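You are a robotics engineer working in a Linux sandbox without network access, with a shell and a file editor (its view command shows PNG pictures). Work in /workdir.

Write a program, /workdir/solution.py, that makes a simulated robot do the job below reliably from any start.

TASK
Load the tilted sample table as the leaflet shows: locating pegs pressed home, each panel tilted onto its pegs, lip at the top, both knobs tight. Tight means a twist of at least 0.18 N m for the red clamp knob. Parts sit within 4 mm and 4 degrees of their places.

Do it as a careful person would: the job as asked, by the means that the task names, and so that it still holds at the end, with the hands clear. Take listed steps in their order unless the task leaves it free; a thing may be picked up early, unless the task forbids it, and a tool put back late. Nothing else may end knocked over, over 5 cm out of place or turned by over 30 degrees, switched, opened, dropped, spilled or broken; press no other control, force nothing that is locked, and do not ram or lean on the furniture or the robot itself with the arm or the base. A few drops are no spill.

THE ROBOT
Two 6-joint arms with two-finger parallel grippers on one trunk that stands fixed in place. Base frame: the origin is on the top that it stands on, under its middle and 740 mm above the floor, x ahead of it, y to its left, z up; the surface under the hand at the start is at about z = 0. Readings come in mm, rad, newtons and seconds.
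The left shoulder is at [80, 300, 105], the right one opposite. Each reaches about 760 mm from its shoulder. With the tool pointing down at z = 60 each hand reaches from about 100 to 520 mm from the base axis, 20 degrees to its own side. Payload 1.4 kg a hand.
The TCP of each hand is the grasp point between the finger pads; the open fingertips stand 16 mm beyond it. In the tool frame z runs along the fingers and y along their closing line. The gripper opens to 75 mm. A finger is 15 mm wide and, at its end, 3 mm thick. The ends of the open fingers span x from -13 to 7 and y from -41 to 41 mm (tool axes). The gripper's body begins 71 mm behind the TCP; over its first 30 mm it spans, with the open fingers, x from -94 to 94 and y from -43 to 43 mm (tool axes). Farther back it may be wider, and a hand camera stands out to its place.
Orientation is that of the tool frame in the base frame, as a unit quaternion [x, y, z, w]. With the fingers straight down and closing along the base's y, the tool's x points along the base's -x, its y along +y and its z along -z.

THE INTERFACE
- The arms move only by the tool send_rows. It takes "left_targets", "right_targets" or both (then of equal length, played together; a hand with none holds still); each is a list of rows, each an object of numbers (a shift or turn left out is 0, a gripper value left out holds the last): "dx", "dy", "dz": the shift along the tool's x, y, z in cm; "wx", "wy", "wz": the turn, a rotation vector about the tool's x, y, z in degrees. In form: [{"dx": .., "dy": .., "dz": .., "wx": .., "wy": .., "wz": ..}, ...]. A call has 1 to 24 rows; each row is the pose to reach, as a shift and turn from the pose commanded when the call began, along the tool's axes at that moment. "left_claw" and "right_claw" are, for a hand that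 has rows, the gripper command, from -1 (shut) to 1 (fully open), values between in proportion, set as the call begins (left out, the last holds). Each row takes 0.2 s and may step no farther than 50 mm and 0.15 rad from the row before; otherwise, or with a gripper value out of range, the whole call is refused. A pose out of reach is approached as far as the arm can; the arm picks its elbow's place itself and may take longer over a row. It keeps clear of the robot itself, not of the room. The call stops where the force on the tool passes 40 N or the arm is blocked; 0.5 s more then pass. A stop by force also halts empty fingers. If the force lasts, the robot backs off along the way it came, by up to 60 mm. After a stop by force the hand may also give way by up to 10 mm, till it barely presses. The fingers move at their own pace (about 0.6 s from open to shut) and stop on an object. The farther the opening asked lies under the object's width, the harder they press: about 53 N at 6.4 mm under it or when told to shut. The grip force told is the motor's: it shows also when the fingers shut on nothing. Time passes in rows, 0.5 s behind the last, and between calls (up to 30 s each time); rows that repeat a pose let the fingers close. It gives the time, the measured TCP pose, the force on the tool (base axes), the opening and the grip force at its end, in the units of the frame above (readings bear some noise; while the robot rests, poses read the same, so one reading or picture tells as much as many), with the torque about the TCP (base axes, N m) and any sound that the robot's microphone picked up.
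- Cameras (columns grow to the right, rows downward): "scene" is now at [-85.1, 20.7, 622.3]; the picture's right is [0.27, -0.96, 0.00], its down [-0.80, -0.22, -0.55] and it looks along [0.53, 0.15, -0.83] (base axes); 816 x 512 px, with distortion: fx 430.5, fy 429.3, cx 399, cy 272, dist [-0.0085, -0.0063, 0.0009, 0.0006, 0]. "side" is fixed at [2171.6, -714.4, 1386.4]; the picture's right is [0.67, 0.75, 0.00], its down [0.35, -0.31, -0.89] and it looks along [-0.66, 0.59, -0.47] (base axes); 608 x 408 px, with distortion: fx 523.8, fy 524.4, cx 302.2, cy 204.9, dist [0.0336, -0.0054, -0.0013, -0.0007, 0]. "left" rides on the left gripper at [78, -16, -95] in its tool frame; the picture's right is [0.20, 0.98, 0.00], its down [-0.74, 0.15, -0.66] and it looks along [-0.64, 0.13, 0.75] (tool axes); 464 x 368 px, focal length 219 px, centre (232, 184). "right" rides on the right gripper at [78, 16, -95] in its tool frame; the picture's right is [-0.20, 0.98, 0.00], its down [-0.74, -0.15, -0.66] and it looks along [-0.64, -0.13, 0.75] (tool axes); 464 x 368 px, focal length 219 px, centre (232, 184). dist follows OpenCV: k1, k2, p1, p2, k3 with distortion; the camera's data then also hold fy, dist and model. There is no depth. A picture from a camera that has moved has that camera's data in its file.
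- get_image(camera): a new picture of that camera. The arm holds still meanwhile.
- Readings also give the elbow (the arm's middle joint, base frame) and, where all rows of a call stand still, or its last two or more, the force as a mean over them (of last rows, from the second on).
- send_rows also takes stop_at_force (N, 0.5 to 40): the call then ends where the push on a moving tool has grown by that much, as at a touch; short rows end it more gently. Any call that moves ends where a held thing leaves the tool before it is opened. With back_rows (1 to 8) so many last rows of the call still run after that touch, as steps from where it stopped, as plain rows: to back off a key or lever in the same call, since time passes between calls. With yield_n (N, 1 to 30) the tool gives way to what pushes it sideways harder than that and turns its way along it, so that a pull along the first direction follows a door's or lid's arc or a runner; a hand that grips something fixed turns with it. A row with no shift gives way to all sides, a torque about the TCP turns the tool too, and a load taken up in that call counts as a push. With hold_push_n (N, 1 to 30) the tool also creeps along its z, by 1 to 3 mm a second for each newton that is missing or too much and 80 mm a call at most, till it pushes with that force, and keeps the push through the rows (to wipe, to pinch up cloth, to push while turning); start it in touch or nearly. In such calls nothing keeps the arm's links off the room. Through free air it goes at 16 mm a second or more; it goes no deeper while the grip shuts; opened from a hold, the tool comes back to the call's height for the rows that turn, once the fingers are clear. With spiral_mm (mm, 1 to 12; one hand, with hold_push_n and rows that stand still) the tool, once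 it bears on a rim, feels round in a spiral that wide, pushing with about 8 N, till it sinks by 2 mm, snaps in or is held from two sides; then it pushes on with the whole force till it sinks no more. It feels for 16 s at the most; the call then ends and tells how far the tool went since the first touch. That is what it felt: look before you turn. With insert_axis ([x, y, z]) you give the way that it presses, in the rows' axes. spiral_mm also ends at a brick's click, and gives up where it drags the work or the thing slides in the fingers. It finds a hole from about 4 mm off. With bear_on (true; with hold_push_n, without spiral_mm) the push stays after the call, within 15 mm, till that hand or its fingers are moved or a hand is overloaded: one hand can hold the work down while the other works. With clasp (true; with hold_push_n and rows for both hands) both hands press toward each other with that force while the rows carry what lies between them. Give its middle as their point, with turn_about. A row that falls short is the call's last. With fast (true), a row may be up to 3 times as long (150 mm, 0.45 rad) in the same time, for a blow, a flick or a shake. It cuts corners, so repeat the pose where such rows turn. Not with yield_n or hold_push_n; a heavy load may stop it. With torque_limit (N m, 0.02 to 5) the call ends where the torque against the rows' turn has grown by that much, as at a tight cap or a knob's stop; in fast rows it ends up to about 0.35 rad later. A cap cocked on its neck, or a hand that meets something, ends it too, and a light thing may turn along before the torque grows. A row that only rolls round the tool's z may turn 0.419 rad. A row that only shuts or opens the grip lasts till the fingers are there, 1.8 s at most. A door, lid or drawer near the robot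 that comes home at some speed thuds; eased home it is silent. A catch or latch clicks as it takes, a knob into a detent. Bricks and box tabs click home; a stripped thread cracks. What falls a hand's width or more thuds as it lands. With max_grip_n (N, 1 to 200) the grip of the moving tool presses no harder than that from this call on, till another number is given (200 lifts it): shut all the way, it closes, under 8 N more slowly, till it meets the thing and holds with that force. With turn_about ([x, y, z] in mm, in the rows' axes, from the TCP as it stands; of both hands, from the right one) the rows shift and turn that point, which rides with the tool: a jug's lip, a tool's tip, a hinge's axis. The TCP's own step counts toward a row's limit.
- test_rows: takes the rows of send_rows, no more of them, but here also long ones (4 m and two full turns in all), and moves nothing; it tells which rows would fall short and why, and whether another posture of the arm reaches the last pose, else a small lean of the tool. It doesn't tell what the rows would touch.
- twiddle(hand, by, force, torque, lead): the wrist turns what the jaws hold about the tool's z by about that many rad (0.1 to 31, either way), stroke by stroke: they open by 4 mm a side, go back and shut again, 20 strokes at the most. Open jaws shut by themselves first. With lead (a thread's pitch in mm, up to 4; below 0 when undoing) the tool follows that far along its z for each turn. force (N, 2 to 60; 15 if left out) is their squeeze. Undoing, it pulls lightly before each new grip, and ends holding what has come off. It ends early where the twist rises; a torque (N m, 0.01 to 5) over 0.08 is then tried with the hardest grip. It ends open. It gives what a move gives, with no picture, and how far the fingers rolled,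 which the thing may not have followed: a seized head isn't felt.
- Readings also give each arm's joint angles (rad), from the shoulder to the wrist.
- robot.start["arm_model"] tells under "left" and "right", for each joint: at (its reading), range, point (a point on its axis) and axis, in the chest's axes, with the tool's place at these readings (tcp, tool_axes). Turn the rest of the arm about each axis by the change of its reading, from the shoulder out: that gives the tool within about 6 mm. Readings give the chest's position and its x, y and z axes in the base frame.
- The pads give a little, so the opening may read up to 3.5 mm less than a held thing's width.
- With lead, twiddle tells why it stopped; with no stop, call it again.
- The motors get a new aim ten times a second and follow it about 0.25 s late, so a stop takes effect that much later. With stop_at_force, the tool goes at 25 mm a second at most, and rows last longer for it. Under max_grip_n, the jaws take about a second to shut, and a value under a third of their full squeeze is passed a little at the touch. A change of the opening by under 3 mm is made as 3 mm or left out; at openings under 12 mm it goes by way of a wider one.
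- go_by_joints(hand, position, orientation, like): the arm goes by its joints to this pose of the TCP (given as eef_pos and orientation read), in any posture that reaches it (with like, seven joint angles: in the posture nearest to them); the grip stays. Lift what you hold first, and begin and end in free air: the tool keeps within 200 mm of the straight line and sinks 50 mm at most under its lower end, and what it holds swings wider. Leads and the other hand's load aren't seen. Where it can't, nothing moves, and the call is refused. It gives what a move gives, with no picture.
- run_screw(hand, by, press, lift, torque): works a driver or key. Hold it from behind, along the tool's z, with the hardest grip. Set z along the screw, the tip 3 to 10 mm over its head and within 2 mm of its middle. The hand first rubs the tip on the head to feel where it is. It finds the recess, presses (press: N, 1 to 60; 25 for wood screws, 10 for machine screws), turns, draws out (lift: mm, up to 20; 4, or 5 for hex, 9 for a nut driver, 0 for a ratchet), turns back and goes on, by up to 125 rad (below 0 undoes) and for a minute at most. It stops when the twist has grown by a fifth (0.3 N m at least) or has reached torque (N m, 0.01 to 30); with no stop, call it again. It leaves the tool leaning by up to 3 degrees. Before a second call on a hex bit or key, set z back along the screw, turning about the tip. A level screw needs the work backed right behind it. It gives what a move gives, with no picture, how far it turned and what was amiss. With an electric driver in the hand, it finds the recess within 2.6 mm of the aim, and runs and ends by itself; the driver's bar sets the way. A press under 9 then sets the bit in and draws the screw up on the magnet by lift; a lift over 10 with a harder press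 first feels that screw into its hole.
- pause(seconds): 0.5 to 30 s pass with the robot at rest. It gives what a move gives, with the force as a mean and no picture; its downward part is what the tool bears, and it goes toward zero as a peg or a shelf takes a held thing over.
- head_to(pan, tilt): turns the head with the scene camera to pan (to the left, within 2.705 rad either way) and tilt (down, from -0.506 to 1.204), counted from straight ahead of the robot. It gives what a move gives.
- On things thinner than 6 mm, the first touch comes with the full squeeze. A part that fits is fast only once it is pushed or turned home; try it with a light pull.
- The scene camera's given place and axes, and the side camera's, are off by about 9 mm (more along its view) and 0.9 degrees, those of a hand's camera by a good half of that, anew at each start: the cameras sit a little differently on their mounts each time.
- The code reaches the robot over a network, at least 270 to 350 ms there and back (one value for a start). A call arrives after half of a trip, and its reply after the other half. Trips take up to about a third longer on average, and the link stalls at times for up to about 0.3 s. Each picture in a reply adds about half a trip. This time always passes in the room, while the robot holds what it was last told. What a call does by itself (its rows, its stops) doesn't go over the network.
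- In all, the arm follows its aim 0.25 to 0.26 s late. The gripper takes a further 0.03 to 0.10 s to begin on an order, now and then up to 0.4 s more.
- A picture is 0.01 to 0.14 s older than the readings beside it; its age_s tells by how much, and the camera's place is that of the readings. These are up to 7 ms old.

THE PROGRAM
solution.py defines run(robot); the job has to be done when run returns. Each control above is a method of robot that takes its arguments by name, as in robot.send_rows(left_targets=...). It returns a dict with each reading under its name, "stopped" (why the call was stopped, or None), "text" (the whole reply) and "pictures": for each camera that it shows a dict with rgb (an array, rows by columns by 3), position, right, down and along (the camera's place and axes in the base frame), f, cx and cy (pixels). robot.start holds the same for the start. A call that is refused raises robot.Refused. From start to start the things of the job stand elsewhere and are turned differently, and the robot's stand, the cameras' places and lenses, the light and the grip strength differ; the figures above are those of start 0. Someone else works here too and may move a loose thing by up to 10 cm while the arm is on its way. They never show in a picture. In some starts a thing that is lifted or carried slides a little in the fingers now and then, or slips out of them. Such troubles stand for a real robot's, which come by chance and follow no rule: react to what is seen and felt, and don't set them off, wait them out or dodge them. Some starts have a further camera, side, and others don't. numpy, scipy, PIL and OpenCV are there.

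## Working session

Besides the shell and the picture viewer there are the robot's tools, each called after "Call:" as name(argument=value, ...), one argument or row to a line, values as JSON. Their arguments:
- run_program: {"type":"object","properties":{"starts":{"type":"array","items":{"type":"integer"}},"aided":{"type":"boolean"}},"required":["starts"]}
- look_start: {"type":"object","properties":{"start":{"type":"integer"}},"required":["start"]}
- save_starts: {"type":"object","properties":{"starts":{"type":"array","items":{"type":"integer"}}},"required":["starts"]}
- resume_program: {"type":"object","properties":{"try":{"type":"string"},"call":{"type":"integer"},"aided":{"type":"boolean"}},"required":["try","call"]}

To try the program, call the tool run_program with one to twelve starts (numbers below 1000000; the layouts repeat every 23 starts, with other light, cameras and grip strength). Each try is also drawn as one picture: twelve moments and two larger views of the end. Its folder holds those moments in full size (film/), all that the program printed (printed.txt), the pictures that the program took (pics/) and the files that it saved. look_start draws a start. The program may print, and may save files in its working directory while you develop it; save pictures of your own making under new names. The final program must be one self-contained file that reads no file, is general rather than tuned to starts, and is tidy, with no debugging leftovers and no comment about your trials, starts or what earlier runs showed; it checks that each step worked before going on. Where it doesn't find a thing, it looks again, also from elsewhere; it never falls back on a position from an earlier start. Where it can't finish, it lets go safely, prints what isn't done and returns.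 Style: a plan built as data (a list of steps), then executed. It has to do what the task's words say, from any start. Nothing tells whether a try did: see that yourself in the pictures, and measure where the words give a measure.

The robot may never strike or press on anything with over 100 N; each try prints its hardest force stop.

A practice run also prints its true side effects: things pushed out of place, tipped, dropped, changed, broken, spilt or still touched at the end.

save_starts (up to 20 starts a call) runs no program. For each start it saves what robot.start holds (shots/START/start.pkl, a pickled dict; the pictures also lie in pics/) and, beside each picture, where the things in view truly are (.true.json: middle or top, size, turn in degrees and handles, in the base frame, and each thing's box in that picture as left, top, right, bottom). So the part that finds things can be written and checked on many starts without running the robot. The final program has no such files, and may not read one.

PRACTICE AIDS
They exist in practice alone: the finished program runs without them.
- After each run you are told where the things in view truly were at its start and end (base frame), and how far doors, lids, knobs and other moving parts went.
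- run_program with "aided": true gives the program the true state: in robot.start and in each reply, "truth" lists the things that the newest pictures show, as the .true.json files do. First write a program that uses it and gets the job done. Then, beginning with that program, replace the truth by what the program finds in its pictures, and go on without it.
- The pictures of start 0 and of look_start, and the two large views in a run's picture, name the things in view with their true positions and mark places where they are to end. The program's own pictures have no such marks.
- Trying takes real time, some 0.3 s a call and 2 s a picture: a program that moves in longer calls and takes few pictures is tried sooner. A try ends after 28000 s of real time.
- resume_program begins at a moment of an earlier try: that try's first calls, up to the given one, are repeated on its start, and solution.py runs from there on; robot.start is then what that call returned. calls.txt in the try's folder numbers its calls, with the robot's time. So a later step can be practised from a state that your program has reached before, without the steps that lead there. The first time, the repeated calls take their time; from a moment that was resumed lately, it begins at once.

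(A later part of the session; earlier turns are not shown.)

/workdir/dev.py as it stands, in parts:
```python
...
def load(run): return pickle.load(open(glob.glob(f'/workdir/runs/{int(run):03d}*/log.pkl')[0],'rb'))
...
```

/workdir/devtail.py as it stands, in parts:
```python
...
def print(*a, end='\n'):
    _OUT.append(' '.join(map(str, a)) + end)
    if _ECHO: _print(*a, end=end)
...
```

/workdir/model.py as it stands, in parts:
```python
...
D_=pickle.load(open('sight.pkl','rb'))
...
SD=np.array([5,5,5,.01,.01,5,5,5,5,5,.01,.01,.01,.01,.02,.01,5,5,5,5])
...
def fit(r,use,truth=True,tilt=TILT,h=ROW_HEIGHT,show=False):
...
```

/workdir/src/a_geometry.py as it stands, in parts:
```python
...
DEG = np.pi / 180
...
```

```bash
cd /workdir && cat src/d_things.py src/e_cell.py
```

```text
# ---------------------------------------------------------------- the loose things
# A panel's frame lies on the middle of its sheet, with y toward the lip; the block's on the
# middle of its top. A peg's lies under its head and a knob's under its flange, with z up the axis.

PANEL = np.array([55.0, 75.0])
SHEET, LIP, REST_HEIGHT = 2.0, 20.0, 30.0
PANEL_HOLES = np.c_[tuple(grid(np.arange(-2, 3) * 16.0, np.arange(-3, 4) * 16.0, [0.0]))]
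BLOCK, BLOCK_HEIGHT = np.array([78.0, 50.0]), 20.0
BLOCK_HOLES = np.c_[tuple(grid([-52.0, 0, 52], [-27.0, 27], [0.0]))]
HEAD_RADIUS, HEAD, PIN_RADIUS, PIN = 10.0, 24.0, 3.5, 14.0
CAP_RADIUS, CAP_FOOT, KNOB, FLANGE_RADIUS = 15.0, 10.0, 26.0, 20.0
PANELS = ('gold', 'black', 'silver')
HEAD_BODY = np.vstack([circle(HEAD_RADIUS), circle(HEAD_RADIUS, HEAD - 2), circle(HEAD_RADIUS - 2, HEAD)])
PIN_BODY = np.vstack([circle(PIN_RADIUS, 0, 8), circle(PIN_RADIUS, -PIN, 8)])
CAP_BODY = np.vstack([circle(CAP_RADIUS, CAP_FOOT), circle(CAP_RADIUS, KNOB - 1), circle(CAP_RADIUS - 1, KNOB)])
FLAT_DOUBT = [20, 20, 5, 0.02, 0.02, 0.2]
BOXES = {'peg': [([-10, -10, 0], [10, 10, HEAD]), ([-4, -4, -PIN], [4, 4, 0])],
         'knob': [([-14, -14, 0], [14, 14, KNOB]), ([-19, -19, 0], [19, 19, 4])],
         'block': [([*-BLOCK, -BLOCK_HEIGHT], [*BLOCK, 0])],
         **{name: [([*-PANEL, -SHEET], [*PANEL, 0]), ([-PANEL[X], PANEL[Y] - SHEET, 0], [*PANEL, LIP])] for name in PANELS}}
REST_BOX = ([-45, -55, -SHEET - REST_HEIGHT], [45, 55, -SHEET])


@dataclass(eq=False)
class Thing:
    kind: str
    pose: np.ndarray
    fit: Fit = None

    def body(self):
        return carry(self.pose, np.vstack([corners(*part) for part in BOXES[self.kind]]))

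    def middle(self):
        return carry(self.pose, [0, 0, {'peg': HEAD / 2, 'knob': KNOB - 8}.get(self.kind, 0)])

    def upright(self):
        return self.pose[Z, Z] > 0.7


def contour(body, contrast=0, count=48):
    """The edges of a convex body, as a function of the eye's place."""
    def edges(eye):
        back = unit(eye - body.mean(0))
        across = unit(np.cross(back, [0.3, 0.5, 0.8]))
        rays = body - eye
        flat = rays @ np.c_[across, np.cross(back, across)] / -(rays @ back)[:, None]
        ring = cv2.convexHull(flat.astype(np.float32), returnPoints=False).ravel()
        ring = np.r_[ring, ring[0]]
        along = np.r_[0, np.cumsum(norm(np.diff(flat[ring], axis=0), axis=-1))]
        at = (np.arange(count) + 0.5) * along[-1] / count
        points = np.c_[tuple(np.interp(at, along, column) for column in body[ring].T)]
        return Edges(points, unit(np.diff(body[ring], axis=0))[np.searchsorted(along, at) - 1], np.full(count, contrast))
    return edges


def panel_outline(eye):
    (x, y), inner = PANEL, PANEL[Y] - SHEET
    top, low = (y if eye[Z] > LIP else inner), (0 if eye[Y] > -y else -SHEET)
    parts = [Edges.line([-x, -y, low], [x, -y, low], 20)]
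    for side in (-1, 1):
        z = -SHEET if side * eye[X] > x else 0
        parts += [Edges.line([side * x, -y, z], [side * x, inner, z], 24), Edges.line([side * x, y, 0], [side * x, y, LIP], 4)]
    parts.append(Edges.line([x, top, LIP], [-x, top, LIP], 20))
    foot_y, foot_z = (inner, 0) if eye[Y] < y else (y, -SHEET)
    return Edges.join(parts + [Edges.line([x, foot_y, foot_z], [-x, foot_y, foot_z], 14)])


def panel_edges(eye):
    return Edges.join([panel_outline(eye), Edges.rings(PANEL_HOLES, 4.0, 8)])


block_outline = contour(corners(*BOXES['block'][0]), 0, 100)


def block_edges(eye):
    return Edges.join([block_outline(eye), Edges.rings(BLOCK_HOLES, 4.0, 8, 1)])


def colours(view):
    """Masks of the bench and of what is dark, pale, gold or red against it."""
    bench = is_bench(view.rgb)
    sample = view.rgb[bench & (view.free > 0)]
    shade = np.median(sample, 0) if len(sample) > 500 else np.array([80.0, 125, 95])
    red, green, blue = np.moveaxis(view.rgb + 3, -1, 0)
    is_red = (red > 1.6 * green) & (red > 1.35 * blue) & (blue > 0.62 * green) & (red > 0.7 * shade[0])
    gold = (green > 1.45 * blue) & (red > 1.05 * green) & ~is_red
    plain = ~(bench | gold | is_red)
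    return {'bench': bench, 'gold': gold, 'knob': is_red,
            'black': ~bench & (green < 0.75 * shade[1]) & ~is_red, 'silver': plain & (red > 1.35 * shade[0])}


def spot_slab(view, mask, free, height, half):
    """Level poses at which a rectangle fills the mask, the best first."""
    cell, eye = 3.0, place(view.camera())
    xs, ys = (eye[axis] + np.arange(-480, 480, cell) for axis in (X, Y))
    pixels = view.project(np.dstack([*np.meshgrid(xs, ys), np.full((len(ys), len(xs)), height)]))
    shown = view.shows(pixels, free) & (view.rays(pixels)[..., Z] < 0)
    votes = (2 * view.sample(mask.astype(np.float32), pixels) - 1) * shown
    offsets = np.dstack(np.meshgrid(*[np.arange(-37, 38) * cell] * 2))
    scores, yaws = [], np.arange(0, np.pi, 5 * DEG)
    for yaw in yaws:
        beyond = (np.abs(offsets @ turn(Z, yaw)[:2, :2]) - half).max(-1)
        inside, around = beyond < -1, (beyond > 3) & (beyond < 16)
        scores.append(cv2.filter2D(votes.astype(np.float32), -1, 0.65 * inside / inside.sum() - 0.35 * around / around.sum(),
                                   borderType=cv2.BORDER_CONSTANT))
    best, which = np.max(scores, 0), np.argmax(scores, 0)
    for _ in range(3):
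        row, column = np.unravel_index(best.argmax(), best.shape)
        if best[row, column] < 0.4:
            return
        yield shift(xs[column], ys[row], height) @ turn(Z, yaws[which[row, column]])
        cv2.circle(best, (int(column), int(row)), 25, -1, -1)


def fit_panel(view, pose, free, doubt=FLAT_DOUBT):
    """Fit a panel, minding that its holes also match when taken a row off."""
    best = view.fit(panel_edges, pose, doubt, (7, 5, 3, 2), free=free)
    for _ in range(3):
        rivals = [view.fit(panel_edges, best.pose @ shift(*step), doubt, (3, 2), free=free)
                  for step in ((0, 16), (0, -16), (16, 0), (-16, 0))]
        rival = max(rivals, key=lambda fit: fit.support)
        if rival.support <= best.support:
            break
        best = rival
    return view.fit(panel_edges, best.pose, doubt, (2, 2), free=free)


def find_panel(view, kind, masks, free):
    for height in (REST_HEIGHT + SHEET, SHEET):
        for pose in spot_slab(view, masks[kind], free, height, PANEL):
            rough = view.fit(panel_outline, pose @ turn(Z, np.pi * (pose[X, Y] < 0)), [20, 20, 1, 0.005, 0.005, 0.1], (8, 5), free=free)
            fit = fit_panel(view, rough.pose, free)
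            turned = view.fit(panel_edges, fit.pose @ turn(Z, np.pi), FLAT_DOUBT, (2, 2), free=free)
            fit = turned if turned.support > fit.support + 8 else fit
            if fit.agreeing > 140 and fit.share > 0.65 and abs(fit.pose[Z, 3] - height) < 14:
                return [Thing(kind, fit.pose, fit)]
    return []


def find_block(view, masks, free):
    for pose in spot_slab(view, masks['black'], free, BLOCK_HEIGHT, BLOCK):
        rough = view.fit(block_outline, pose, [20, 20, 2, 0.01, 0.01, 0.2], (8, 5, 3), free=free)
        fit = view.fit(block_edges, rough.pose, FLAT_DOUBT, (4, 3, 2, 2), free=free)
        top = view.silhouette(carry(fit.pose, corners([-60, -40, 0], [60, 40, 0]))) & free
        if fit.agreeing > 50 and fit.share > 0.55 and masks['gold'][top > 0].sum() < 0.01 * top.sum():
            return [Thing('block', fit.pose, fit)]
    return []


def round_blobs(view, mask, free, height, radius):
    """The middles of the patches of a mask that are as thick as a round thing on the bench would be."""
    mask = cv2.morphologyEx(mask.astype(np.uint8), cv2.MORPH_CLOSE, np.ones((3, 3))) & free
    depth = cv2.GaussianBlur(cv2.distanceTransform(mask, cv2.DIST_L2, 5), (0, 0), 1.5)
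    rows, columns = np.nonzero((depth > 2.5) & (depth == cv2.dilate(depth, np.ones((7, 7)))))
    found = []
    for pixel in sorted(zip(columns, rows), key=lambda pixel: -depth[pixel[::-1]]):
        point = view.on_level(pixel, height)
        distance = carry(inv(view.camera()), point)[Z]
        size = (depth[pixel[::-1]] + 1) * distance / view.focal / radius
        if distance < 480 and 0.6 < size < 1.6 and all(norm(point - other) > 1.7 * radius for _, other in found):
            found.append((np.array(pixel, float), point))
    return found


def overlap(view, body, mask, free):
    """How well a body's silhouette fits a mask: 1 where it is filled and nothing lies around it."""
    inside, around = view.silhouette(body), view.silhouette(body, 4)
    around = (around - inside) & free
    return (mask[(inside & free) > 0].sum() / max(inside.sum(), 1)
            - mask[around > 0].sum() / max(around.sum(), 1))


def stands_out(view, body, ground, free):
    """Whether most of what lies around a body is ground."""
    around = (view.silhouette(body, 12) - view.silhouette(body, 4)) & free
    return ground[around > 0].sum() > 0.5 * around.sum()


def find_knobs(view, masks, free):
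    redness = view.rgb[..., 0] - view.rgb[..., 1]
    knobs = []
    for _, point in round_blobs(view, masks['knob'], free, KNOB - 8, CAP_RADIUS):
        fit = view.fit(contour(CAP_BODY, -1), shift(*point[:2]), [20, 20, 2, 1e-3, 1e-3, 1e-3], image=redness, free=free)
        cap = carry(fit.pose, np.vstack([CAP_BODY, circle(FLANGE_RADIUS)]))
        if (fit.agreeing > 26 and overlap(view, carry(fit.pose, CAP_BODY), masks['knob'], free) > 0.55
                and stands_out(view, cap, masks['bench'] | masks['black'], free)):
            knobs.append(Thing('knob', fit.pose, fit))
    return knobs


def lying(point, heading):
    """A peg on its side, with the middle of its head at a point and the head toward a heading."""
    return shift(*point) @ turn(Z, heading) @ turn(Y, np.pi / 2) @ shift(z=-HEAD / 2)


def find_pegs(view, masks, free, block):
    pale, redness, pegs = masks['silver'], view.rgb[..., 0], []
    holes = [] if block is None else carry(block.pose, BLOCK_HOLES)
    for pixel, point in round_blobs(view, pale, free, HEAD_RADIUS, HEAD_RADIUS):
        raised = view.on_level(pixel, BLOCK_HEIGHT + HEAD / 2)
        if any(norm((raised - hole)[:2]) < 14 for hole in holes):
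            fit = view.fit(contour(HEAD_BODY, -1), shift(*raised[:2], BLOCK_HEIGHT), [20, 20, 2, 1e-3, 1e-3, 1e-3],
                           image=redness, free=free)
        else:
            poses = [lying(point, heading) for heading in np.arange(0, np.pi, 12 * DEG)]
            pose = max(poses, key=lambda each: overlap(view, carry(each, HEAD_BODY), pale, free))
            fits = [view.fit(contour(HEAD_BODY, -1), lying(point, np.arctan2(*pose[1::-1, Z]) + angle),
                             [2, 20, 20, 0.3, 1e-3, 1e-3], image=redness, free=free) for angle in (0, np.pi)]
            fit = max(fits, key=lambda each: pin_evidence(view, each.pose, masks) + 0.5 * each.share)
        peg = Thing('peg', fit.pose, fit)
        head = carry(fit.pose, HEAD_BODY)
        if (fit.agreeing > 26 and overlap(view, head, pale, free) > 0.45
                and stands_out(view, head, masks['black' if peg.upright() else 'bench'] | masks['bench'], free)
                and all(norm(peg.middle() - other.middle()) > 15 for other in pegs)):
            pegs.append(peg)
    return pegs


def pin_evidence(view, pose, masks):
    """The share of the pin's place that differs from the bench, where the head does not hide it."""
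    shown = view.silhouette(carry(pose, PIN_BODY)) & (1 - view.silhouette(carry(pose, HEAD_BODY), 1))
    around = view.silhouette(carry(pose, PIN_BODY), 5) & (1 - view.silhouette(carry(pose, HEAD_BODY), 2)) & (1 - shown)
    if not shown.any() or not around.any():
        return 0.3
    difference = norm(view.rgb[shown > 0] - np.median(view.rgb[around > 0], 0), axis=-1)
    return (np.clip(difference / 50, 0, 1).sum() + 0.3 * 6) / (shown.sum() + 6)


def find_things(view):
    """All that lies on the bench in a view, and the part of the view that was searched."""
    cell, masks = view.arm.cell, colours(view)
    free = view.free.copy()
    for name, (inward, half) in cell.fixtures():
        free &= 1 - view.silhouette(carry(inv(inward), corners(-half, half)), 3)
    found = [thing for kind in PANELS if kind not in cell.loaded for thing in find_panel(view, kind, masks, free)]
    rest = free.copy()
    for thing in found:
        rest &= 1 - view.silhouette(thing.body(), 2)
    found += find_block(view, masks, rest & (1 - cv2.dilate(masks['silver'].astype(np.uint8), np.ones((3, 3)))))
    knobs = find_knobs(view, masks, rest)
    for knob in knobs:
        rest &= 1 - view.silhouette(carry(knob.pose, np.vstack([CAP_BODY, circle(FLANGE_RADIUS, 2)])), 1)
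    block = next((thing for thing in found + cell.things if thing.kind == 'block'), None)
    return found + knobs + find_pegs(view, masks, rest, block), free


# ---------------------------------------------------------------- the work cell

class Cell:
    """The robot and all that it knows of its bench."""

    def __init__(self, robot):
        self.robot, self.reading = robot, robot.start
        self.chance = np.random.default_rng(0)
        self.left, self.right = self.arms = [Arm(self, hand) for hand in ('left', 'right')]
        self.table_place = None    # x, y and yaw
        self.things, self.loaded = [], []

    def call(self, control, **arguments):
        self.reading = getattr(self.robot, control)(**arguments)
        return self.reading

    def other(self, arm):
        return self.right if arm is self.left else self.left

    def table(self):
        return table_pose(*self.table_place)

    def fixtures(self):
        yield 'mast', box(np.eye(4), [-170, -75, 0], [10, 75, 800])
        for arm in self.arms:
            yield arm.hand, box(shift(*foot(arm.hand)), [-50, -50, 0], [50, 50, 110])
        if self.table_place is not None:
            yield 'table', box(self.table(), [*PLATE[0], -12], [*PLATE[1], 6])
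            level = self.table() @ turn(X, -TILT)
            for side in (-1, 1):
                yield 'table', box(level, [side * 165 - 28, -35, -ROW_HEIGHT], [side * 165 + 28, 150, 10 - ROW_HEIGHT])
                yield 'table', box(self.table(), [side * 165 - 12, 0, -60], [side * 165 + 12, 150, 0])

    def obstacles(self):
        yield from self.fixtures()
        for thing in self.things:
            for part in BOXES[thing.kind]:
                yield thing, box(thing.pose, *part)


def park(arm):
    """Bring an arm up and aside, out of the other's way."""
    arm.go(np.array([-0.7, -0.55, 1.75, 1.15, np.pi / 2, 0]))


def sight_table(cell, view, reach=None):
    """Find the table in a view and, where it shows well, learn from it."""
    guess = cell.table() if reach is None else spot_table(view, cell.table(), np.array(reach))
    fit = view.fit(table_edges, guess, [30] * 3 + [0.1] * 3, (8, 6, 4, 3, 2, 2))
    print(view.arm.hand[0], fit.agreeing, round(fit.share, 2), to_vector(inv(cell.table()) @ fit.pose)[:3].round(), end='; ')
    if fit.agreeing < 70 or fit.share < 0.7:
        return False
    view.arm.sightings.append(Sighting.of(view, fit))
    cell.misfits = calibrate(cell)
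    return True


TABLE_VIEWS = [  # distance, bearing and dip of the line of sight, roll of the wrist, place in the picture
    (330, 0, 50, None, (0, 0)), (240, -25, 55, -80, (0.1, 0)), (200, 10, 35, -30, (-0.2, 0)),
    (270, -35, 30, 0, (0.3, -0.1)), (210, 0, 65, 30, (0, 0)), (250, 10, 45, 85, (0, -0.1)),
    (190, -30, 40, 60, (0, 0.1)), (300, -10, 55, 10, (-0.2, 0))]


def line_of_sight(bearing, dip):
    return np.array([np.cos(bearing) * np.cos(dip), np.sin(bearing) * np.cos(dip), -np.sin(dip)])


def study_table(cell, hand):
    """Look at the table from many sides, to learn its place and the arm's errors."""
    arm = getattr(cell, hand)
    if cell.table_place is None:
        cell.table_place = np.array([350.0, 100, 0])
        arm.go(viewpoint(arm, carry(cell.table(), table_marks() * [1.5, 1, 1]), 420, line_of_sight(0, 50 * DEG)))
        sight_table(cell, View(arm), (170, 70))
    for k, (distance, bearing, dip, roll, aside) in enumerate(TABLE_VIEWS):
        marks = table_marks()
        marks = marks[SIDE[hand] * marks[:, X] > 130 - 1.1 * distance]
        toward = line_of_sight(-SIDE[hand] * bearing * DEG, dip * DEG)
        arm.go(viewpoint(arm, carry(cell.table(), marks), distance, toward, roll and roll * DEG, aside))
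        sight_table(cell, View(arm), [(50, 50), (40, 40), (20, 20), None][min(len(arm.sightings), 3)])
    park(arm)
```

```bash
cd /workdir && cat build.py devtail.py dev.py tools.py exp/survey.py model.py
```

```text
"""build.py final | build.py EXPERIMENT.py [RUN CALL]"""
import sys,glob,pickle
src=''.join(open(f).read() for f in sorted(glob.glob('/workdir/src/*.py')))
if sys.argv[1]=='final':
    open('/workdir/solution.py','w').write(src.rstrip()+'\n')
else:
    res='None'
    if len(sys.argv)>2:
        d=pickle.load(open(glob.glob(f'/workdir/runs/{sys.argv[2]}*/log.pkl')[0],'rb'));n=int(sys.argv[3])
        res=repr((n,d['ck'][n][1]))
    open('/workdir/solution.py','w').write(src+open('/workdir/devtail.py').read()+'\n'+open(sys.argv[1]).read()+f'\n_RESUME = {res}\n')

# ================= development harness (not part of the final program)
import pickle as _pk, traceback as _tb, time as _time
np.set_printoptions(suppress=True, precision=2, linewidth=200)
class _Rec:
    def __init__(s, robot, n=0):
        s.r = robot; s.start = robot.start; s.log = [('start', {}, robot.start)]; s.Refused = robot.Refused; s.n = n; s.truth = {}
    def __getattr__(s, name):
        f = getattr(s.r, name)
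        def g(**kw):
            r = f(**kw); s.n += 1; s.log.append((name, kw, r)); return r
        return g
_VIEWS = []
_vinit = View.__init__
def _vi(self, arm, *a, **k):
    _vinit(self, arm, *a, **k); self.call = arm.cell.robot.n; _VIEWS.append(self)
View.__init__ = _vi
def _freeze(cell):
    r = cell.robot; cell.robot = None
    rd = cell.reading; cell.reading = {k: v for k, v in rd.items() if k != 'pictures'}
    try: return _dumps(cell)
    finally: cell.robot = r; cell.reading = rd
def _pack(o, memo):
    if id(o) in memo: return ('ref', memo[id(o)])
    if type(o).__name__ in globals() and globals()[type(o).__name__] is type(o) and type(o).__module__ == Cell.__module__:
        memo[id(o)] = len(memo)
        return ('obj', type(o).__name__, {k: _pack(v, memo) for k, v in o.__dict__.items()})
    if isinstance(o, (list, tuple)): return (type(o).__name__, [_pack(v, memo) for v in o])
    if isinstance(o, dict): return ('dict', {k: _pack(v, memo) for k, v in o.items()})
    return ('val', o)
def _unpack(p, memo):
    if p[0] == 'ref': return memo[p[1]]
    if p[0] == 'obj':
        o = object.__new__(globals()[p[1]]); memo.append(o)
        for k, v in p[2].items(): o.__dict__[k] = _unpack(v, memo)
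        return o
    if p[0] == 'list': return [_unpack(v, memo) for v in p[1]]
    if p[0] == 'tuple': return tuple(_unpack(v, memo) for v in p[1])
    if p[0] == 'dict': return {k: _unpack(v, memo) for k, v in p[1].items()}
    return p[1]
def _dumps(o): return _pk.dumps(_pack(o, {}))
def _loads(b): return _unpack(_pk.loads(b), [])
_CK = {}
def mark(cell, tag):
    _CK[cell.robot.n] = (tag, _freeze(cell)); print(f'--- {tag} call {cell.robot.n} t {cell.reading["time"]}')
def _finish(rec, cell):
    views = [dict(call=v.call, hand=v.arm.hand, read=v.read, heading=v.heading, opening=v.opening) for v in _VIEWS]
    _pk.dump(dict(log=rec.log, ck=_CK, views=views, end=_freeze(cell) if cell else None, first=rec.n - len(rec.log) + 1), open('log.pkl', 'wb'))
_OUT = []
_print = print
def print(*a, end='\n'):
    _OUT.append(' '.join(map(str, a)) + end)
    if _ECHO: _print(*a, end=end)
_ECHO = True
def run(robot):
    global _ECHO
    _ECHO = False
    t0 = _time.process_time(); cell = None
    rec = _Rec(robot, _RESUME[0] if _RESUME else 0)
    try:
        if _RESUME:
            cell = _loads(_RESUME[1]); cell.robot = rec
        else:
            cell = Cell(rec)
        experiment(cell)
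    except Exception:
        print(_tb.format_exc()[-1500:])
    _finish(rec, cell)
    open('out.txt', 'w').write(''.join(_OUT))
    _print(''.join(_OUT)[-_TAIL:])
    _print('calls', rec.n, 'pictures', len(_VIEWS), 'cpu', round(_time.process_time() - t0, 1))
_TAIL = 300
"""offline access to the program's names and to logged runs"""
import glob,pickle,sys,os
from tools import *
exec(compile(''.join(open(f).read() for f in sorted(glob.glob('/workdir/src/*.py')))+open('/workdir/devtail.py').read(),'prog','exec'))
class Fake:
    Refused=RuntimeError
    def __init__(s,start): s.start=start;s.n=0;s.next=None
    def get_image(s,camera): return s.next
def load(run): return pickle.load(open(glob.glob(f'/workdir/runs/{int(run):03d}*/log.pkl')[0],'rb'))
def cell_of(d,call=None):
    c=_loads(d['end'] if call is None else d['ck'][call][1]);c.robot=Fake(None);return c
def entry(d,call): return d['log'][call-d['first']]
def reading_at(d,call):
    while 'time' not in entry(d,call)[2]: call-=1
    return entry(d,call)[2]
def view_of(d,cell,v):
    if isinstance(v,int): v=[w for w in d['views'] if w['call']==v][0]
    arm=getattr(cell,v['hand']);arm.heading=v['heading'];cell.reading=reading_at(d,v['call'])
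    cell.robot.next=entry(d,v['call'])[2];cell.robot.n=v['call'];w=View(arm);_VIEWS.clear();w.raw=cell.robot.next['pictures'][v['hand']]['rgb'];w.truth=cell.robot.next.get('truth');return w
def dots(view,pts,s=2,col=(255,0,0),im=None,mask=False):
    if im is None:
        im=view.raw.copy()
        if mask: im[view.free==0]//=2
        im=up(im,s)
    pts=np.asarray(pts,float).reshape(-1,3);seen=carry(inv(view.camera()),pts)
    for p in (view.flatten(seen[seen[:,2]>10])+.5)*s-.5:
        if abs(p).max()<5000: cv2.circle(im,(int(round(p[0])),int(round(p[1]))),0 if s<2 else 1,col,-1)
    return im
def recal(d,n=17):
    """the logged study of the table, done again with the present code"""
    c=cell_of(d)
    vs=[view_of(d,c,v) for v in d['views'][:n]]
    fits=[v.fit(table_edges,c.table(),[30]*3+[.1]*3,(5,3,2,2)) for v in vs]
    S_=[(v.arm,Sighting.of(v,f)) for v,f in zip(vs,fits) if f.share>.7 and f.agreeing>=70]
    for a in c.arms: a.sightings=[s for b,s in S_ if b is a]
    c.misfits=calibrate(c);return c
def truth_pose(t):
    M=shift(*t['centre'])@turn(2,t['yaw']*DEG)
    return M
import pickle,numpy as np,cv2,json
np.set_printoptions(suppress=True,precision=3,linewidth=200)
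def S(i): return pickle.load(open(f'/workdir/shots/{i}/start.pkl','rb'))
def save(name,rgb): cv2.imwrite(f'/workdir/v/{name}.png',rgb[...,::-1])
def montage(ims,cols,labels=None):
    h=max(i.shape[0] for i in ims);w=max(i.shape[1] for i in ims)
    rows=(len(ims)+cols-1)//cols
    M=np.zeros((rows*h,cols*w,3),np.uint8)
    for k,im in enumerate(ims):
        im=np.ascontiguousarray(im).copy()
        if im.ndim==2: im=np.dstack([im]*3)
        if labels is not None: cv2.putText(im,str(labels[k]),(4,16),0,0.5,(255,255,0),1)
        M[k//cols*h:k//cols*h+im.shape[0],k%cols*w:k%cols*w+im.shape[1]]=im
    return M
def up(im,s): return cv2.resize(im,None,fx=s,fy=s,interpolation=cv2.INTER_CUBIC)
SURVEY = [('left', 230, 380), ('left', 450, 430), ('right', 130, -90), ('right', 280, -20), ('right', 280, -220), ('right', 230, -400),
          ('right', 430, -400), ('right', 450, -190), ('right', 580, -150), ('right', 600, -370)]
def experiment(cell):
    for arm in cell.arms: park(arm)
    for hand in ('left', 'right'):
        study_table(cell, hand)
    print(cell.misfits, cell.table_place)
    mark(cell, 'studied')
    for k, (hand, x, y) in enumerate(SURVEY):
        arm = getattr(cell, hand)
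        target = np.array([x, y, 15.0]); out = unit((target - foot(hand)) * [1, 1, 0])
        q = viewpoint(arm, target, 290, out * 0.45 - [0, 0, 1])
        arm.go(q); goal = tool_pose(hand, q); m0 = arm.miss(goal); n = cell.robot.n
        if k % 3 == 0:
            arm.settle(goal); print('settle', round(m0, 1), round(arm.miss(goal), 1), cell.robot.n - n, end='; ')
        View(arm)
        if k == 1: park(arm)
from dev import *
D_=pickle.load(open('sight.pkl','rb'))
scale = np.r_[ERROR_DOUBT.ravel(), MOUNT_DOUBT]
EX=['bx','by','bz','brx','bry','sx','l1','l2','l2x','l3','a2x','a3x','a4x','a3z','a5','f','y2','y4','t5x','t5y']
SD=np.array([5,5,5,.01,.01,5,5,5,5,5,.01,.01,.01,.01,.02,.01,5,5,5,5])
def fk2(hand,q,e):
    side=SIDE[hand];q=q.T;e=dict(zip(EX,e))
    M=shift(*foot(hand)+[e['bx'],e['by'],e['bz']])@turn(0,e['brx'])@turn(1,e['bry'])@turn(Z,side*q[0])@shift(20+e['sx'],e['y2'],105)@turn(0,e['a2x'])@turn(Y,q[1])
    M=M@shift(z=264+e['l1'])@turn(0,e['a3x'])@turn(2,e['a3z'])@turn(Y,q[2])@shift(-60+e['l2x'],e['y4'],245+e['l2'])@turn(0,e['a4x'])@turn(Y,q[3])
    return M@shift(z=74+e['l3'])@turn(X,side*(q[4]-np.pi/2))@shift(e['t5x'],e['t5y'],0)@turn(Y,e['a5'])@turn(Z,side*q[5])@shift(*TOOL),e['f']
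def fit(r,use,truth=True,tilt=TILT,h=ROW_HEIGHT,show=False):
    rows,told,tp=D_[r];mask=np.array([n in use for n in EX])*SD;idx=np.flatnonzero(mask)
    kinds=sorted({w[1] for w in rows if w[1]!='table'});base={w[1]:w[6] for w in rows}
    P={}
    for hand in SIDE:
        R=[w for w in rows if w[0]==hand];P[hand]=[np.array([w[i] for w in R]) for i in (2,3,4,5)]+[[w[1] for w in R]];P[hand].append(weight_torque(hand,P[hand][0]))
    def res(x):
        T={'table':shift(x[0],x[1],h)@turn(2,x[2]-np.pi/2)@turn(0,tilt)};n=3;pri=[]
        for k in kinds:
            T[k]=base[k]@shift(x[n],x[n+1])@turn(2,x[n+2]*.01);pri+=list(x[n:n+3]/[.35,.35,.55]*(1 if truth else .01));n+=3
        out=[]
        for hand,own in zip(SIDE,x[n:].reshape(2,-1)):
            er=USUAL_ERRORS+(own[:18]*scale[:18]).reshape(3,6);mount=told[hand]@from_vector(own[18:24]*scale[18:]);e=np.zeros(len(EX));e[idx]=own[24:]*SD[idx]
            read,heading,seen,W,kk,tq=P[hand];tool,f=fk2(hand,read+er[0]+er[1]*tq+er[2]*heading,e);seen=seen.copy();seen[:,2,3]*=1+f
            off=inv(tool@mount@seen)@np.array([T[k] for k in kk]);off=np.einsum('nij,nj->ni',W,np.c_[place(off),Rotation.from_matrix(off[:,:3,:3]).as_rotvec()])
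            out.append((off/(1+(off**2).sum(-1,keepdims=True)/60)**.4).ravel())
        return np.r_[np.concatenate(out),x[n:],pri]
    n=3+3*len(kinds)
    s=least_squares(res,np.r_[tp,np.zeros(n-3+2*(24+len(idx)))],x_scale=np.r_[1,1,.01,np.ones(n-3+2*(24+len(idx)))],max_nfev=12)
    if show: print(r,round(2*s.cost),s.x[:3].round(3).tolist(),s.x[3:n].round(0).tolist() if not truth else '',(s.x[n:].reshape(2,-1)[:,24:]*SD[idx]*np.where(SD[idx]<1,1000,1)).round(1).tolist())
    return 2*s.cost
if __name__=='__main__':
  for use in ([],['bx','by','bz'],['brx','bry'],['l1','l2','l3','sx','l2x'],['a2x','a3x','a4x','a3z','a5'],['f'],['y2','y4','t5x','t5y']):
    print(use,[round(fit(r,use)) for r in D_])
```

```bash
cd /workdir && cat collect.py det.py && cat > m2.py <<'E'
from model import *
B=['bx','by','bz']
for r in D_: fit(r,B,show=True)
for use in (['brx','bry'],['l1','l2','l3','sx','l2x'],['a2x','a3x','a4x','a3z','a5'],['f'],['y2','y4','t5x','t5y']):
    print(use,[round(fit(r,B+use)) for r in D_],flush=True)
for t in (45,45.5,46,46.5,47):
    print(t,[round(fit(r,B,tilt=t*DEG)) for r in D_],flush=True)
for h in (57,59,61,63,65):
    print(h,[round(fit(r,B,h=h)) for r in D_],flush=True)
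E
time python3 m2.py
```

```text
from det import *
out={}
for r in (2,5,8,14,16,19,22,12):
    d=pickle.load(open(f'runs/014_start{r}/log.pkl','rb'));c=recal(d);c.things=[];c.loaded=[];rows=[]
    for a in c.arms:
        for s in a.sightings: rows.append((a.hand,'table',s.read,s.heading,s.seen,s.weights,None))
    for k in range(0,27):
        v=view_of(d,c,d['views'][k]);th,free=find_things(v)
        for t in th:
            x=match_truth(t,v.truth)
            if x is None or t.kind in('peg','knob'): continue
            f=v.fit(block_edges if t.kind=='block' else panel_edges,t.pose,[30]*3+[.1]*3,(2,2,2),free=free)
            s=Sighting.of(v,f);M=truth_pose(x);M[2,3]=20 if t.kind=='block' else 32
            if (inv(M)@t.pose)[0,0]<0: M=M@turn(2,np.pi)
            rows.append((v.arm.hand,t.kind,s.read,s.heading,s.seen,s.weights,M))
    out[r]=(rows,{a.hand:a.told_mount for a in c.arms},c.table_place);print(r,len(rows))
pickle.dump(out,open('sight.pkl','wb'))
from dev import *
import time
def peg_truth(t):
    return np.array(t['centre'])
def draw_things(v,things,s=2):
    im=dots(v,np.zeros((0,3)),s=s)
    for t in things:
        eye=place(inv(t.pose)@v.camera())
        P={'peg':lambda e:np.vstack([contour(HEAD_BODY)(e).points,contour(PIN_BODY,0,16)(e).points]),'knob':lambda e:contour(CAP_BODY)(e).points,'block':lambda e:block_edges(e).points}.get(t.kind,lambda e:panel_edges(e).points)(eye)
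        im=dots(v,carry(t.pose,P),s=s,im=im,col={'knob':(0,255,255),'block':(255,255,0)}.get(t.kind,(255,0,0) if t.kind=='peg' else (255,0,255)))
    return im
def centre(t): return carry(t.pose,[0,0,{'peg':5,'knob':13,'block':-10}.get(t.kind,9)])
def match_truth(t,truth):
    c=[x for x in truth if {'peg':'locating','knob':'knob','block':'block'}.get(t.kind,t.kind) in x['name']]
    if not c: return None
    x=min(c,key=lambda x:norm(np.array(x['centre'])-centre(t)))
    return x if norm(np.array(x['centre'])-centre(t))<30 else None
if __name__=='__main__':
  for r in sys.argv[1:]:
    d=pickle.load(open(f'runs/014_start{r}/log.pkl','rb'));c=recal(d);c.things=[];c.loaded=[];ims=[];t0=time.time();seen=set();out=''
    allt={}
    for k in range(17,27):
        v=view_of(d,c,d['views'][k]);th,free=find_things(v)
        for x in v.truth: allt[str(x['centre'])]=x
        for t in th:
            x=match_truth(t,v.truth)
            if x is None: out+=f' FALSE {k} {t.kind} {centre(t).round()}'
            else:
                seen.add(str(x['centre']))
                if t.kind=='block': c.things=[t]
                if t.kind=='peg' and not t.upright():
                    e=(np.arctan2(t.pose[1,2],t.pose[0,2])/DEG-x['yaw']+90)%180-90;out+=f' p{k}:{e:.0f}'
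                if t.kind in PANELS and abs((np.arctan2(t.pose[1,0],t.pose[0,0])/DEG-x['yaw']+180)%360-180)>5: out+=f' FLIP {k} {t.kind}'
        ims.append(draw_things(v,th,1)[:260])
    print(r,round(time.time()-t0,1),out,'MISSED',[(x['name'],x['centre']) for k,x in allt.items() if k not in seen and not any(w in x['name'] for w in('rest','carton','leaflet'))])
    save(f'd{r}',montage(ims,4))
2 186 [382.917, 150.192, 0.002]  [[16.7, -1.8, -2.8], [-2.1, -2.3, 2.5]]
5 265 [382.772, 150.316, 0.0]  [[19.1, -4.1, -1.8], [-1.7, -0.7, -0.5]]
8 255 [382.22, 100.341, -0.001]  [[-10.7, 0.8, 2.1], [2.4, -3.7, 2.1]]
14 164 [332.566, 99.782, -0.002]  [[13.1, -0.5, -4.2], [8.9, 1.6, -2.3]]
16 239 [382.712, 100.033, 0.0]  [[-9.9, -3.2, 0.3], [-2.7, -3.4, -4.9]]
19 212 [382.597, 100.63, -0.001]  [[11.6, -5.4, -1.1], [19.6, -3.3, -1.3]]
22 350 [332.971, 0.171, 0.001]  [[7.7, -2.8, -1.6], [12.9, 5.0, -0.4]]
12 325 [381.992, 49.923, -0.0]  [[-2.0, -3.4, -1.5], [0.1, 1.1, 0.9]]Traceback (most recent call last):
  File "/workdir/m2.py", line 5, in <module>
    print(use,[round(fit(r,B+use)) for r in D_],flush=True)
    ~~~~~^^^^^^^^^^^^^^^^^^^^^^^^^^^^^^^^^^^^^^^^^^^^^^^^^^
TypeError: print() got an unexpected keyword argument 'flush'

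real	0m12.555s
user	0m20.570s
sys	0m0.119s
```

```bash
cd /workdir && head -c 3500 truth_all.txt; ls start0/pics; python3 -c "
import json
d=json.load(open('shots/0/pics/000_scene.true.json')) if __import__('os').path.exists('shots/0/pics/000_scene.true.json') else None
print(json.dumps(d)[:3000])"; ls shots/0 shots/0/pics
```

```text
0
     batch tag carton [700.0, -435.0, 45.0] [140.0, 110.0, 90.0] -101.0 0
     black sample panel [523.0, -87.0, 41.0] [110.0, 150.0, 22.0] -61.0 0
     gold sample panel [440.0, 510.0, 41.0] [110.0, 150.0, 22.0] -112.0 0
     peg block [265.0, -120.0, 10.0] [156.0, 100.0, 20.0] -90.0 0
     red clamp knob [417.0, -219.0, 13.0] [40.0, 40.0, 26.0] -47.0 0
     red clamp knob [435.0, -332.0, 13.0] [40.0, 40.0, 26.0] -76.0 0
     silver sample panel [152.0, 460.0, 41.0] [110.0, 150.0, 22.0] -122.0 0
     white locating peg [220.0, 33.0, 10.0] [20.0, 20.0, 38.0] -3.0 90
     white locating peg [238.0, -120.0, 25.0] [20.0, 20.0, 38.0] -90.0 0
     white locating peg [277.0, -253.0, 10.0] [20.0, 20.0, 38.0] 42.0 90
     white locating peg [277.0, 3.0, 10.0] [20.0, 20.0, 38.0] -16.0 90
     white locating peg [292.0, -172.0, 25.0] [20.0, 20.0, 38.0] -90.0 0
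     white locating peg [292.0, -120.0, 25.0] [20.0, 20.0, 38.0] -90.0 0
1
     batch tag carton [750.0, -485.0, 45.0] [140.0, 110.0, 90.0] -101.0 0
     black sample panel [541.0, -136.0, 41.0] [110.0, 150.0, 22.0] -57.0 0
     gold sample panel [469.0, 472.0, 41.0] [110.0, 150.0, 22.0] -113.0 0
     peg block [327.0, -152.0, 10.0] [156.0, 100.0, 20.0] -98.0 0
     red clamp knob [405.0, -318.0, 13.0] [40.0, 40.0, 26.0] -68.0 0
     red clamp knob [538.0, -287.0, 13.0] [40.0, 40.0, 26.0] 30.0 0
     silver sample panel [268.0, 372.0, 41.0] [110.0, 150.0, 22.0] -64.0 0
     white locating peg [172.0, -238.0, 10.0] [20.0, 20.0, 38.0] 126.0 90
     white locating peg [241.0, -29.0, 10.0] [20.0, 20.0, 38.0] 76.0 90
     white locating peg [296.0, 51.0, 10.0] [20.0, 20.0, 38.0] 31.0 90
     white locating peg [300.0, -148.0, 25.0] [20.0, 20.0, 38.0] -98.0 0
     white locating peg [346.0, -207.0, 25.0] [20.0, 20.0, 38.0] -98.0 0
     white locating peg [353.0, -156.0, 25.0] [20.0, 20.0, 38.0] -98.0 0
2
     batch tag carton [750.0, -485.0, 45.0] [140.0, 110.0, 90.0] -101.0 0
     black sample panel [609.0, -66.0, 41.0] [110.0, 150.0, 22.0] -91.0 0
     gold sample panel [486.0, 462.0, 41.0] [110.0, 150.0, 22.0] -99.0 0
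     peg block [315.0, -170.0, 10.0] [156.0, 100.0, 20.0] -90.0 0
     red clamp knob [425.0, -274.0, 13.0] [40.0, 40.0, 26.0] 169.0 0
     red clamp knob [428.0, -207.0, 13.0] [40.0, 40.0, 26.0] 49.0 0
     silver sample panel [270.0, 357.0, 41.0] [110.0, 150.0, 22.0] -85.0 0
     white locating peg [114.0, -56.0, 10.0] [20.0, 20.0, 38.0] 158.0 90
     white locating peg [209.0, -175.0, 10.0] [20.0, 20.0, 38.0] 91.0 90
     white locating peg [294.0, 48.0, 10.0] [20.0, 20.0, 38.0] -20.0 90
     white locating peg [312.0, -46.0, 10.0] [20.0, 20.0, 38.0] -161.0 90
     white locating peg [342.0, -222.0, 25.0] [20.0, 20.0, 38.0] -90.0 0
     white locating peg [439.0, -116.0, 10.0] [20.0, 20.0, 38.0] 97.0 90
3
     batch tag carton [700.0, -535.0, 45.0] [140.0, 110.0, 90.0] -101.0 0
     black sample panel [527.0, -164.0, 41.0] [110.0, 150.0, 22.0] -90.0 0
     gold sample panel [388.0, 459.0, 41.0] [110.0, 150.0, 22.0] -76.0 0
     peg block [265.0, -220.0, 10.0] [156.0, 100.0, 20.0] -90.0 0
     red clamp knob [413.0, -219.0, 13.0] [40.0, 40.0, 26.0] -103.0 0
     red clamp knob [457.0, -348.0, 13.0] [40.0, 40.0, 26.0] -97.0 0
     silver sample panel [194.0, 399.0, 41.0] [110.0, 150.0, 22.0] -81.0 0
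     white locating peg [138.0, -186.0, 10.0] [20.0, 20.0, 38.0] 138.0 90
     white locating peg [163.0, -80.0, 10.0] [20.0, 20.0, 38.0] 14.0 90
     white locating peg [217.0, -2000_left.json
000_left.png
000_right.json
000_right.png
000_scene.json
000_scene.png
000_side.json
000_side.png
{"time_s": 0.0, "things": [{"name": "silver sample panel", "centre": [152.0, 460.0, 41.0], "size": [110.0, 150.0, 22.0], "yaw": -122.0, "tilt": 0, "foot_top_z": [30.0, 52.0], "box": [114, 282, 232, 350]}, {"name": "gold sample panel", "centre": [440.0, 510.0, 41.0], "size": [110.0, 150.0, 22.0], "yaw": -112.0, "tilt": 0, "foot_top_z": [30.0, 52.0], "box": [197, 132, 258, 206]}, {"name": "black sample panel", "centre": [523.0, -87.0, 41.0], "size": [110.0, 150.0, 22.0], "yaw": -61.0, "tilt": 0, "foot_top_z": [30.0, 52.0], "box": [495, 158, 582, 234]}, {"name": "white locating peg", "centre": [220.0, 33.0, 10.0], "size": [20.0, 20.0, 38.0], "yaw": -3.0, "tilt": 90, "foot_top_z": [0.0, 20.0], "box": [433, 315, 448, 340]}, {"name": "white locating peg", "centre": [277.0, 3.0, 10.0], "size": [20.0, 20.0, 38.0], "yaw": -16.0, "tilt": 90, "foot_top_z": [0.0, 20.0], "box": [458, 291, 474, 312]}, {"name": "white locating peg", "centre": [238.0, -120.0, 25.0], "size": [20.0, 20.0, 38.0], "yaw": -90.0, "tilt": 0, "foot_top_z": [6.0, 44.0], "box": [533, 327, 550, 345]}, {"name": "white locating peg", "centre": [292.0, -120.0, 25.0], "size": [20.0, 20.0, 38.0], "yaw": -90.0, "tilt": 0, "foot_top_z": [6.0, 44.0], "box": [536, 298, 552, 314]}, {"name": "white locating peg", "centre": [277.0, -253.0, 10.0], "size": [20.0, 20.0, 38.0], "yaw": 42.0, "tilt": 90, "foot_top_z": [0.0, 20.0], "box": [613, 326, 637, 351]}, {"name": "white locating peg", "centre": [292.0, -172.0, 25.0], "size": [20.0, 20.0, 38.0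], "yaw": -90.0, "tilt": 0, "foot_top_z": [6.0, 44.0], "box": [569, 305, 587, 322]}, {"name": "red clamp knob", "centre": [417.0, -219.0, 13.0], "size": [40.0, 40.0, 26.0], "yaw": -47.0, "tilt": 0, "foot_top_z": [0.0, 26.0], "box": [590, 252, 616, 276]}, {"name": "red clamp knob", "centre": [435.0, -332.0, 13.0], "size": [40.0, 40.0, 26.0], "yaw": -76.0, "tilt": 0, "foot_top_z": [0.0, 26.0], "box": [656, 257, 685, 283]}, {"name": "peg block", "centre": [265.0, -120.0, 10.0], "size": [156.0, 100.0, 20.0], "yaw": -90.0, "tilt": 0, "foot_top_z": [0.0, 20.0], "box": [485, 287, 593, 370]}, {"name": "panel rest", "centre": [152.0, 460.0, 15.0], "size": [90.0, 110.0, 30.0], "yaw": -122.0, "tilt": 0, "foot_top_z": [0.0, 30.0], "box": [134, 290, 182, 345]}, {"name": "panel rest", "centre": [523.0, -87.0, 15.0], "size": [90.0, 110.0, 30.0], "yaw": -61.0, "tilt": 0, "foot_top_z": [0.0, 30.0], "box": [501, 176, 565, 234]}, {"name": "panel rest", "centre": [440.0, 510.0, 15.0], "size": [90.0, 110.0, 30.0], "yaw": -112.0, "tilt": 0, "foot_top_z": [0.0, 30.0], "box": [200, 150, 251, 207]}, {"name": "batch tag carton", "centre": [700.0, -435.0, 45.0], "size": [140.0, 110.0, 90.0], "yaw": -101.0, "tilt": 0, "foot_top_z": [0.0, 90.0], "box": [678, 118, 780, 201]}]}
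shots/0:
pics
start.pkl

shots/0/pics:
000_left.json
000_left.png
000_left.true.json
000_right.json
000_right.png
000_right.true.json
000_scene.json
000_scene.png
000_scene.true.json
000_side.json
000_side.png
000_side.true.json
```

```bash
cd /workdir && sed -i 's/,flush=True//; /show=True/d' m2.py && time python3 m2.py
```

```text
['brx', 'bry'] [151, 242, 153, 121, 222, 171, 267, 273]
['l1', 'l2', 'l3', 'sx', 'l2x'] [170, 249, 239, 153, 230, 205, 345, 314]
['a2x', 'a3x', 'a4x', 'a3z', 'a5'] [174, 238, 244, 145, 222, 205, 334, 313]
['f'] [182, 260, 253, 162, 234, 210, 348, 317]
['y2', 'y4', 't5x', 't5y'] [167, 243, 230, 150, 219, 207, 334, 315]
45 [379, 487, 433, 312, 414, 426, 578, 583]
45.5 [291, 394, 349, 240, 334, 329, 478, 473]
46 [223, 315, 287, 188, 273, 254, 397, 381]
46.5 [180, 256, 250, 160, 233, 205, 342, 314]
47 [164, 223, 240, 159, 217, 186, 315, 277]
57 [363, 499, 423, 266, 366, 394, 581, 559]
59 [260, 365, 329, 209, 288, 292, 456, 429]
61 [186, 265, 255, 164, 239, 212, 350, 325]
63 [150, 218, 209, 138, 224, 161, 274, 261]
65 [156, 230, 199, 138, 244, 146, 235, 246]
real	1m14.674s
user	2m19.783s
sys	0m0.200s
```

```bash
cd /workdir && cat > m2.py <<'E'
from model import *
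import model
from multiprocessing import Pool
B=['bx','by','bz','brx','bry']
model.SD[:5]=[10,5,5,.015,.015]
def f(a): return a,[round(fit(r,B,tilt=a[0]*DEG,h=a[1])) for r in D_]
with Pool(2) as p:
    for a,c in p.imap(f,[(t,h) for t in (45,46,47,48) for h in (60,62,64,66)]): print(a,c,sum(c))
E
export OMP_NUM_THREADS=1 OPENBLAS_NUM_THREADS=1; time python3 m2.py
```

```text
(45, 60) [345, 464, 346, 243, 428, 384, 544, 542] 3296
(45, 62) [303, 401, 320, 230, 396, 335, 480, 474] 2939
(45, 64) [288, 374, 317, 231, 388, 309, 436, 433] 2776
(45, 66) [302, 387, 338, 246, 407, 307, 417, 427] 2831
(46, 60) [210, 317, 207, 150, 282, 234, 362, 365] 2127
(46, 62) [163, 250, 176, 133, 246, 180, 291, 295] 1734
(46, 64) [149, 227, 173, 133, 240, 155, 249, 260] 1586
(46, 66) [171, 251, 198, 151, 265, 163, 239, 267] 1705
(47, 60) [123, 211, 129, 98, 202, 125, 221, 251] 1360
(47, 62) [81, 146, 96, 79, 163, 76, 154, 186] 981
(47, 64) [73, 132, 95, 80, 158, 63, 124, 164] 889
(47, 66) [168, 170, 123, 100, 187, 86, 132, 188] 1154
(48, 60) [111, 172, 128, 99, 203, 95, 158, 224] 1190
(48, 62) [86, 117, 97, 81, 166, 59, 107, 173] 886
(48, 64) [111, 116, 97, 83, 162, 60, 96, 167] 892
(48, 66) [211, 166, 127, 104, 191, 98, 125, 206] 1228
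real	0m36.112s
user	1m10.597s
sys	0m0.137s
```

```bash
cd /workdir && cat > m2.py <<'E'
from model import *
import model
from multiprocessing import Pool
B=['bx','by','bz','brx','bry']
model.SD[:5]=[10,5,5,.015,.015]
for r in D_: fit(r,B,tilt=47.6*DEG,h=63,show=True)
def f(a): return a,[round(fit(r,a,tilt=47.6*DEG,h=63)) for r in D_]
with Pool(2) as p:
    for a,c in p.imap(f,[[],B[:3],B[3:],B,['bx','bry'],B+['l1','l2','l3','sx','l2x'],B+['a2x','a3x','a4x','a3z','a5'],B+['f'],B+['y2','y4','t5x','t5y']]): print(a,c,sum(c))
E
export OMP_NUM_THREADS=1 OPENBLAS_NUM_THREADS=1; time python3 m2.py
```

```text
2 170 [381.517, 150.656, -0.0]  [[17.7, 0.5, -5.3, 1.8, -18.6], [-3.3, -2.4, -0.6, -7.2, -15.7]]
5 108 [382.006, 150.345, -0.001]  [[20.1, -2.7, -5.0, 3.2, -23.4], [-2.3, -0.9, -2.8, -3.3, -11.8]]
8 82 [381.527, 100.651, -0.001]  [[-9.5, 1.9, -0.9, 4.1, -18.4], [3.6, -3.6, -2.2, -8.8, -16.7]]
14 71 [332.062, 100.204, -0.001]  [[14.8, 0.9, -6.9, 1.0, -25.2], [8.2, 1.7, -3.4, -4.4, -10.6]]
16 147 [381.965, 100.021, -0.001]  [[-9.6, -2.1, -2.6, -0.4, -20.7], [-3.8, -2.6, -5.5, -0.9, -14.7]]
19 47 [382.014, 100.152, 0.001]  [[12.8, -3.7, -4.1, 2.2, -22.4], [20.1, -3.3, -4.1, -3.0, -12.0]]
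22 99 [331.64, 0.737, -0.0]  [[7.8, -1.9, -5.0, 1.4, -13.6], [13.0, 4.7, -4.2, -5.4, -20.2]]
12 154 [381.633, 50.163, -0.0]  [[-1.2, -2.7, -3.8, -2.6, -22.2], [0.1, 1.5, -2.0, -3.4, -13.5]]
[] [590, 696, 504, 432, 466, 700, 624, 302] 4314
['bx', 'by', 'bz'] [157, 197, 221, 166, 215, 149, 253, 238] 1596
['brx', 'bry'] [507, 652, 286, 408, 317, 678, 545, 190] 3583
['bx', 'by', 'bz', 'brx', 'bry'] [170, 108, 82, 71, 147, 47, 99, 154] 878
['bx', 'bry'] [92, 148, 141, 112, 198, 124, 224, 190] 1229
['bx', 'by', 'bz', 'brx', 'bry', 'l1', 'l2', 'l3', 'sx', 'l2x'] [81, 103, 79, 67, 141, 45, 97, 152] 765
['bx', 'by', 'bz', 'brx', 'bry', 'a2x', 'a3x', 'a4x', 'a3z', 'a5'] [53, 93, 78, 66, 140, 45, 95, 151] 721
['bx', 'by', 'bz', 'brx', 'bry', 'f'] [89, 108, 82, 70, 147, 47, 98, 153] 794
['bx', 'by', 'bz', 'brx', 'bry', 'y2', 'y4', 't5x', 't5y'] [121, 95, 78, 66, 139, 47, 96, 149] 791
real	0m26.135s
user	0m43.192s
sys	0m0.075s
```

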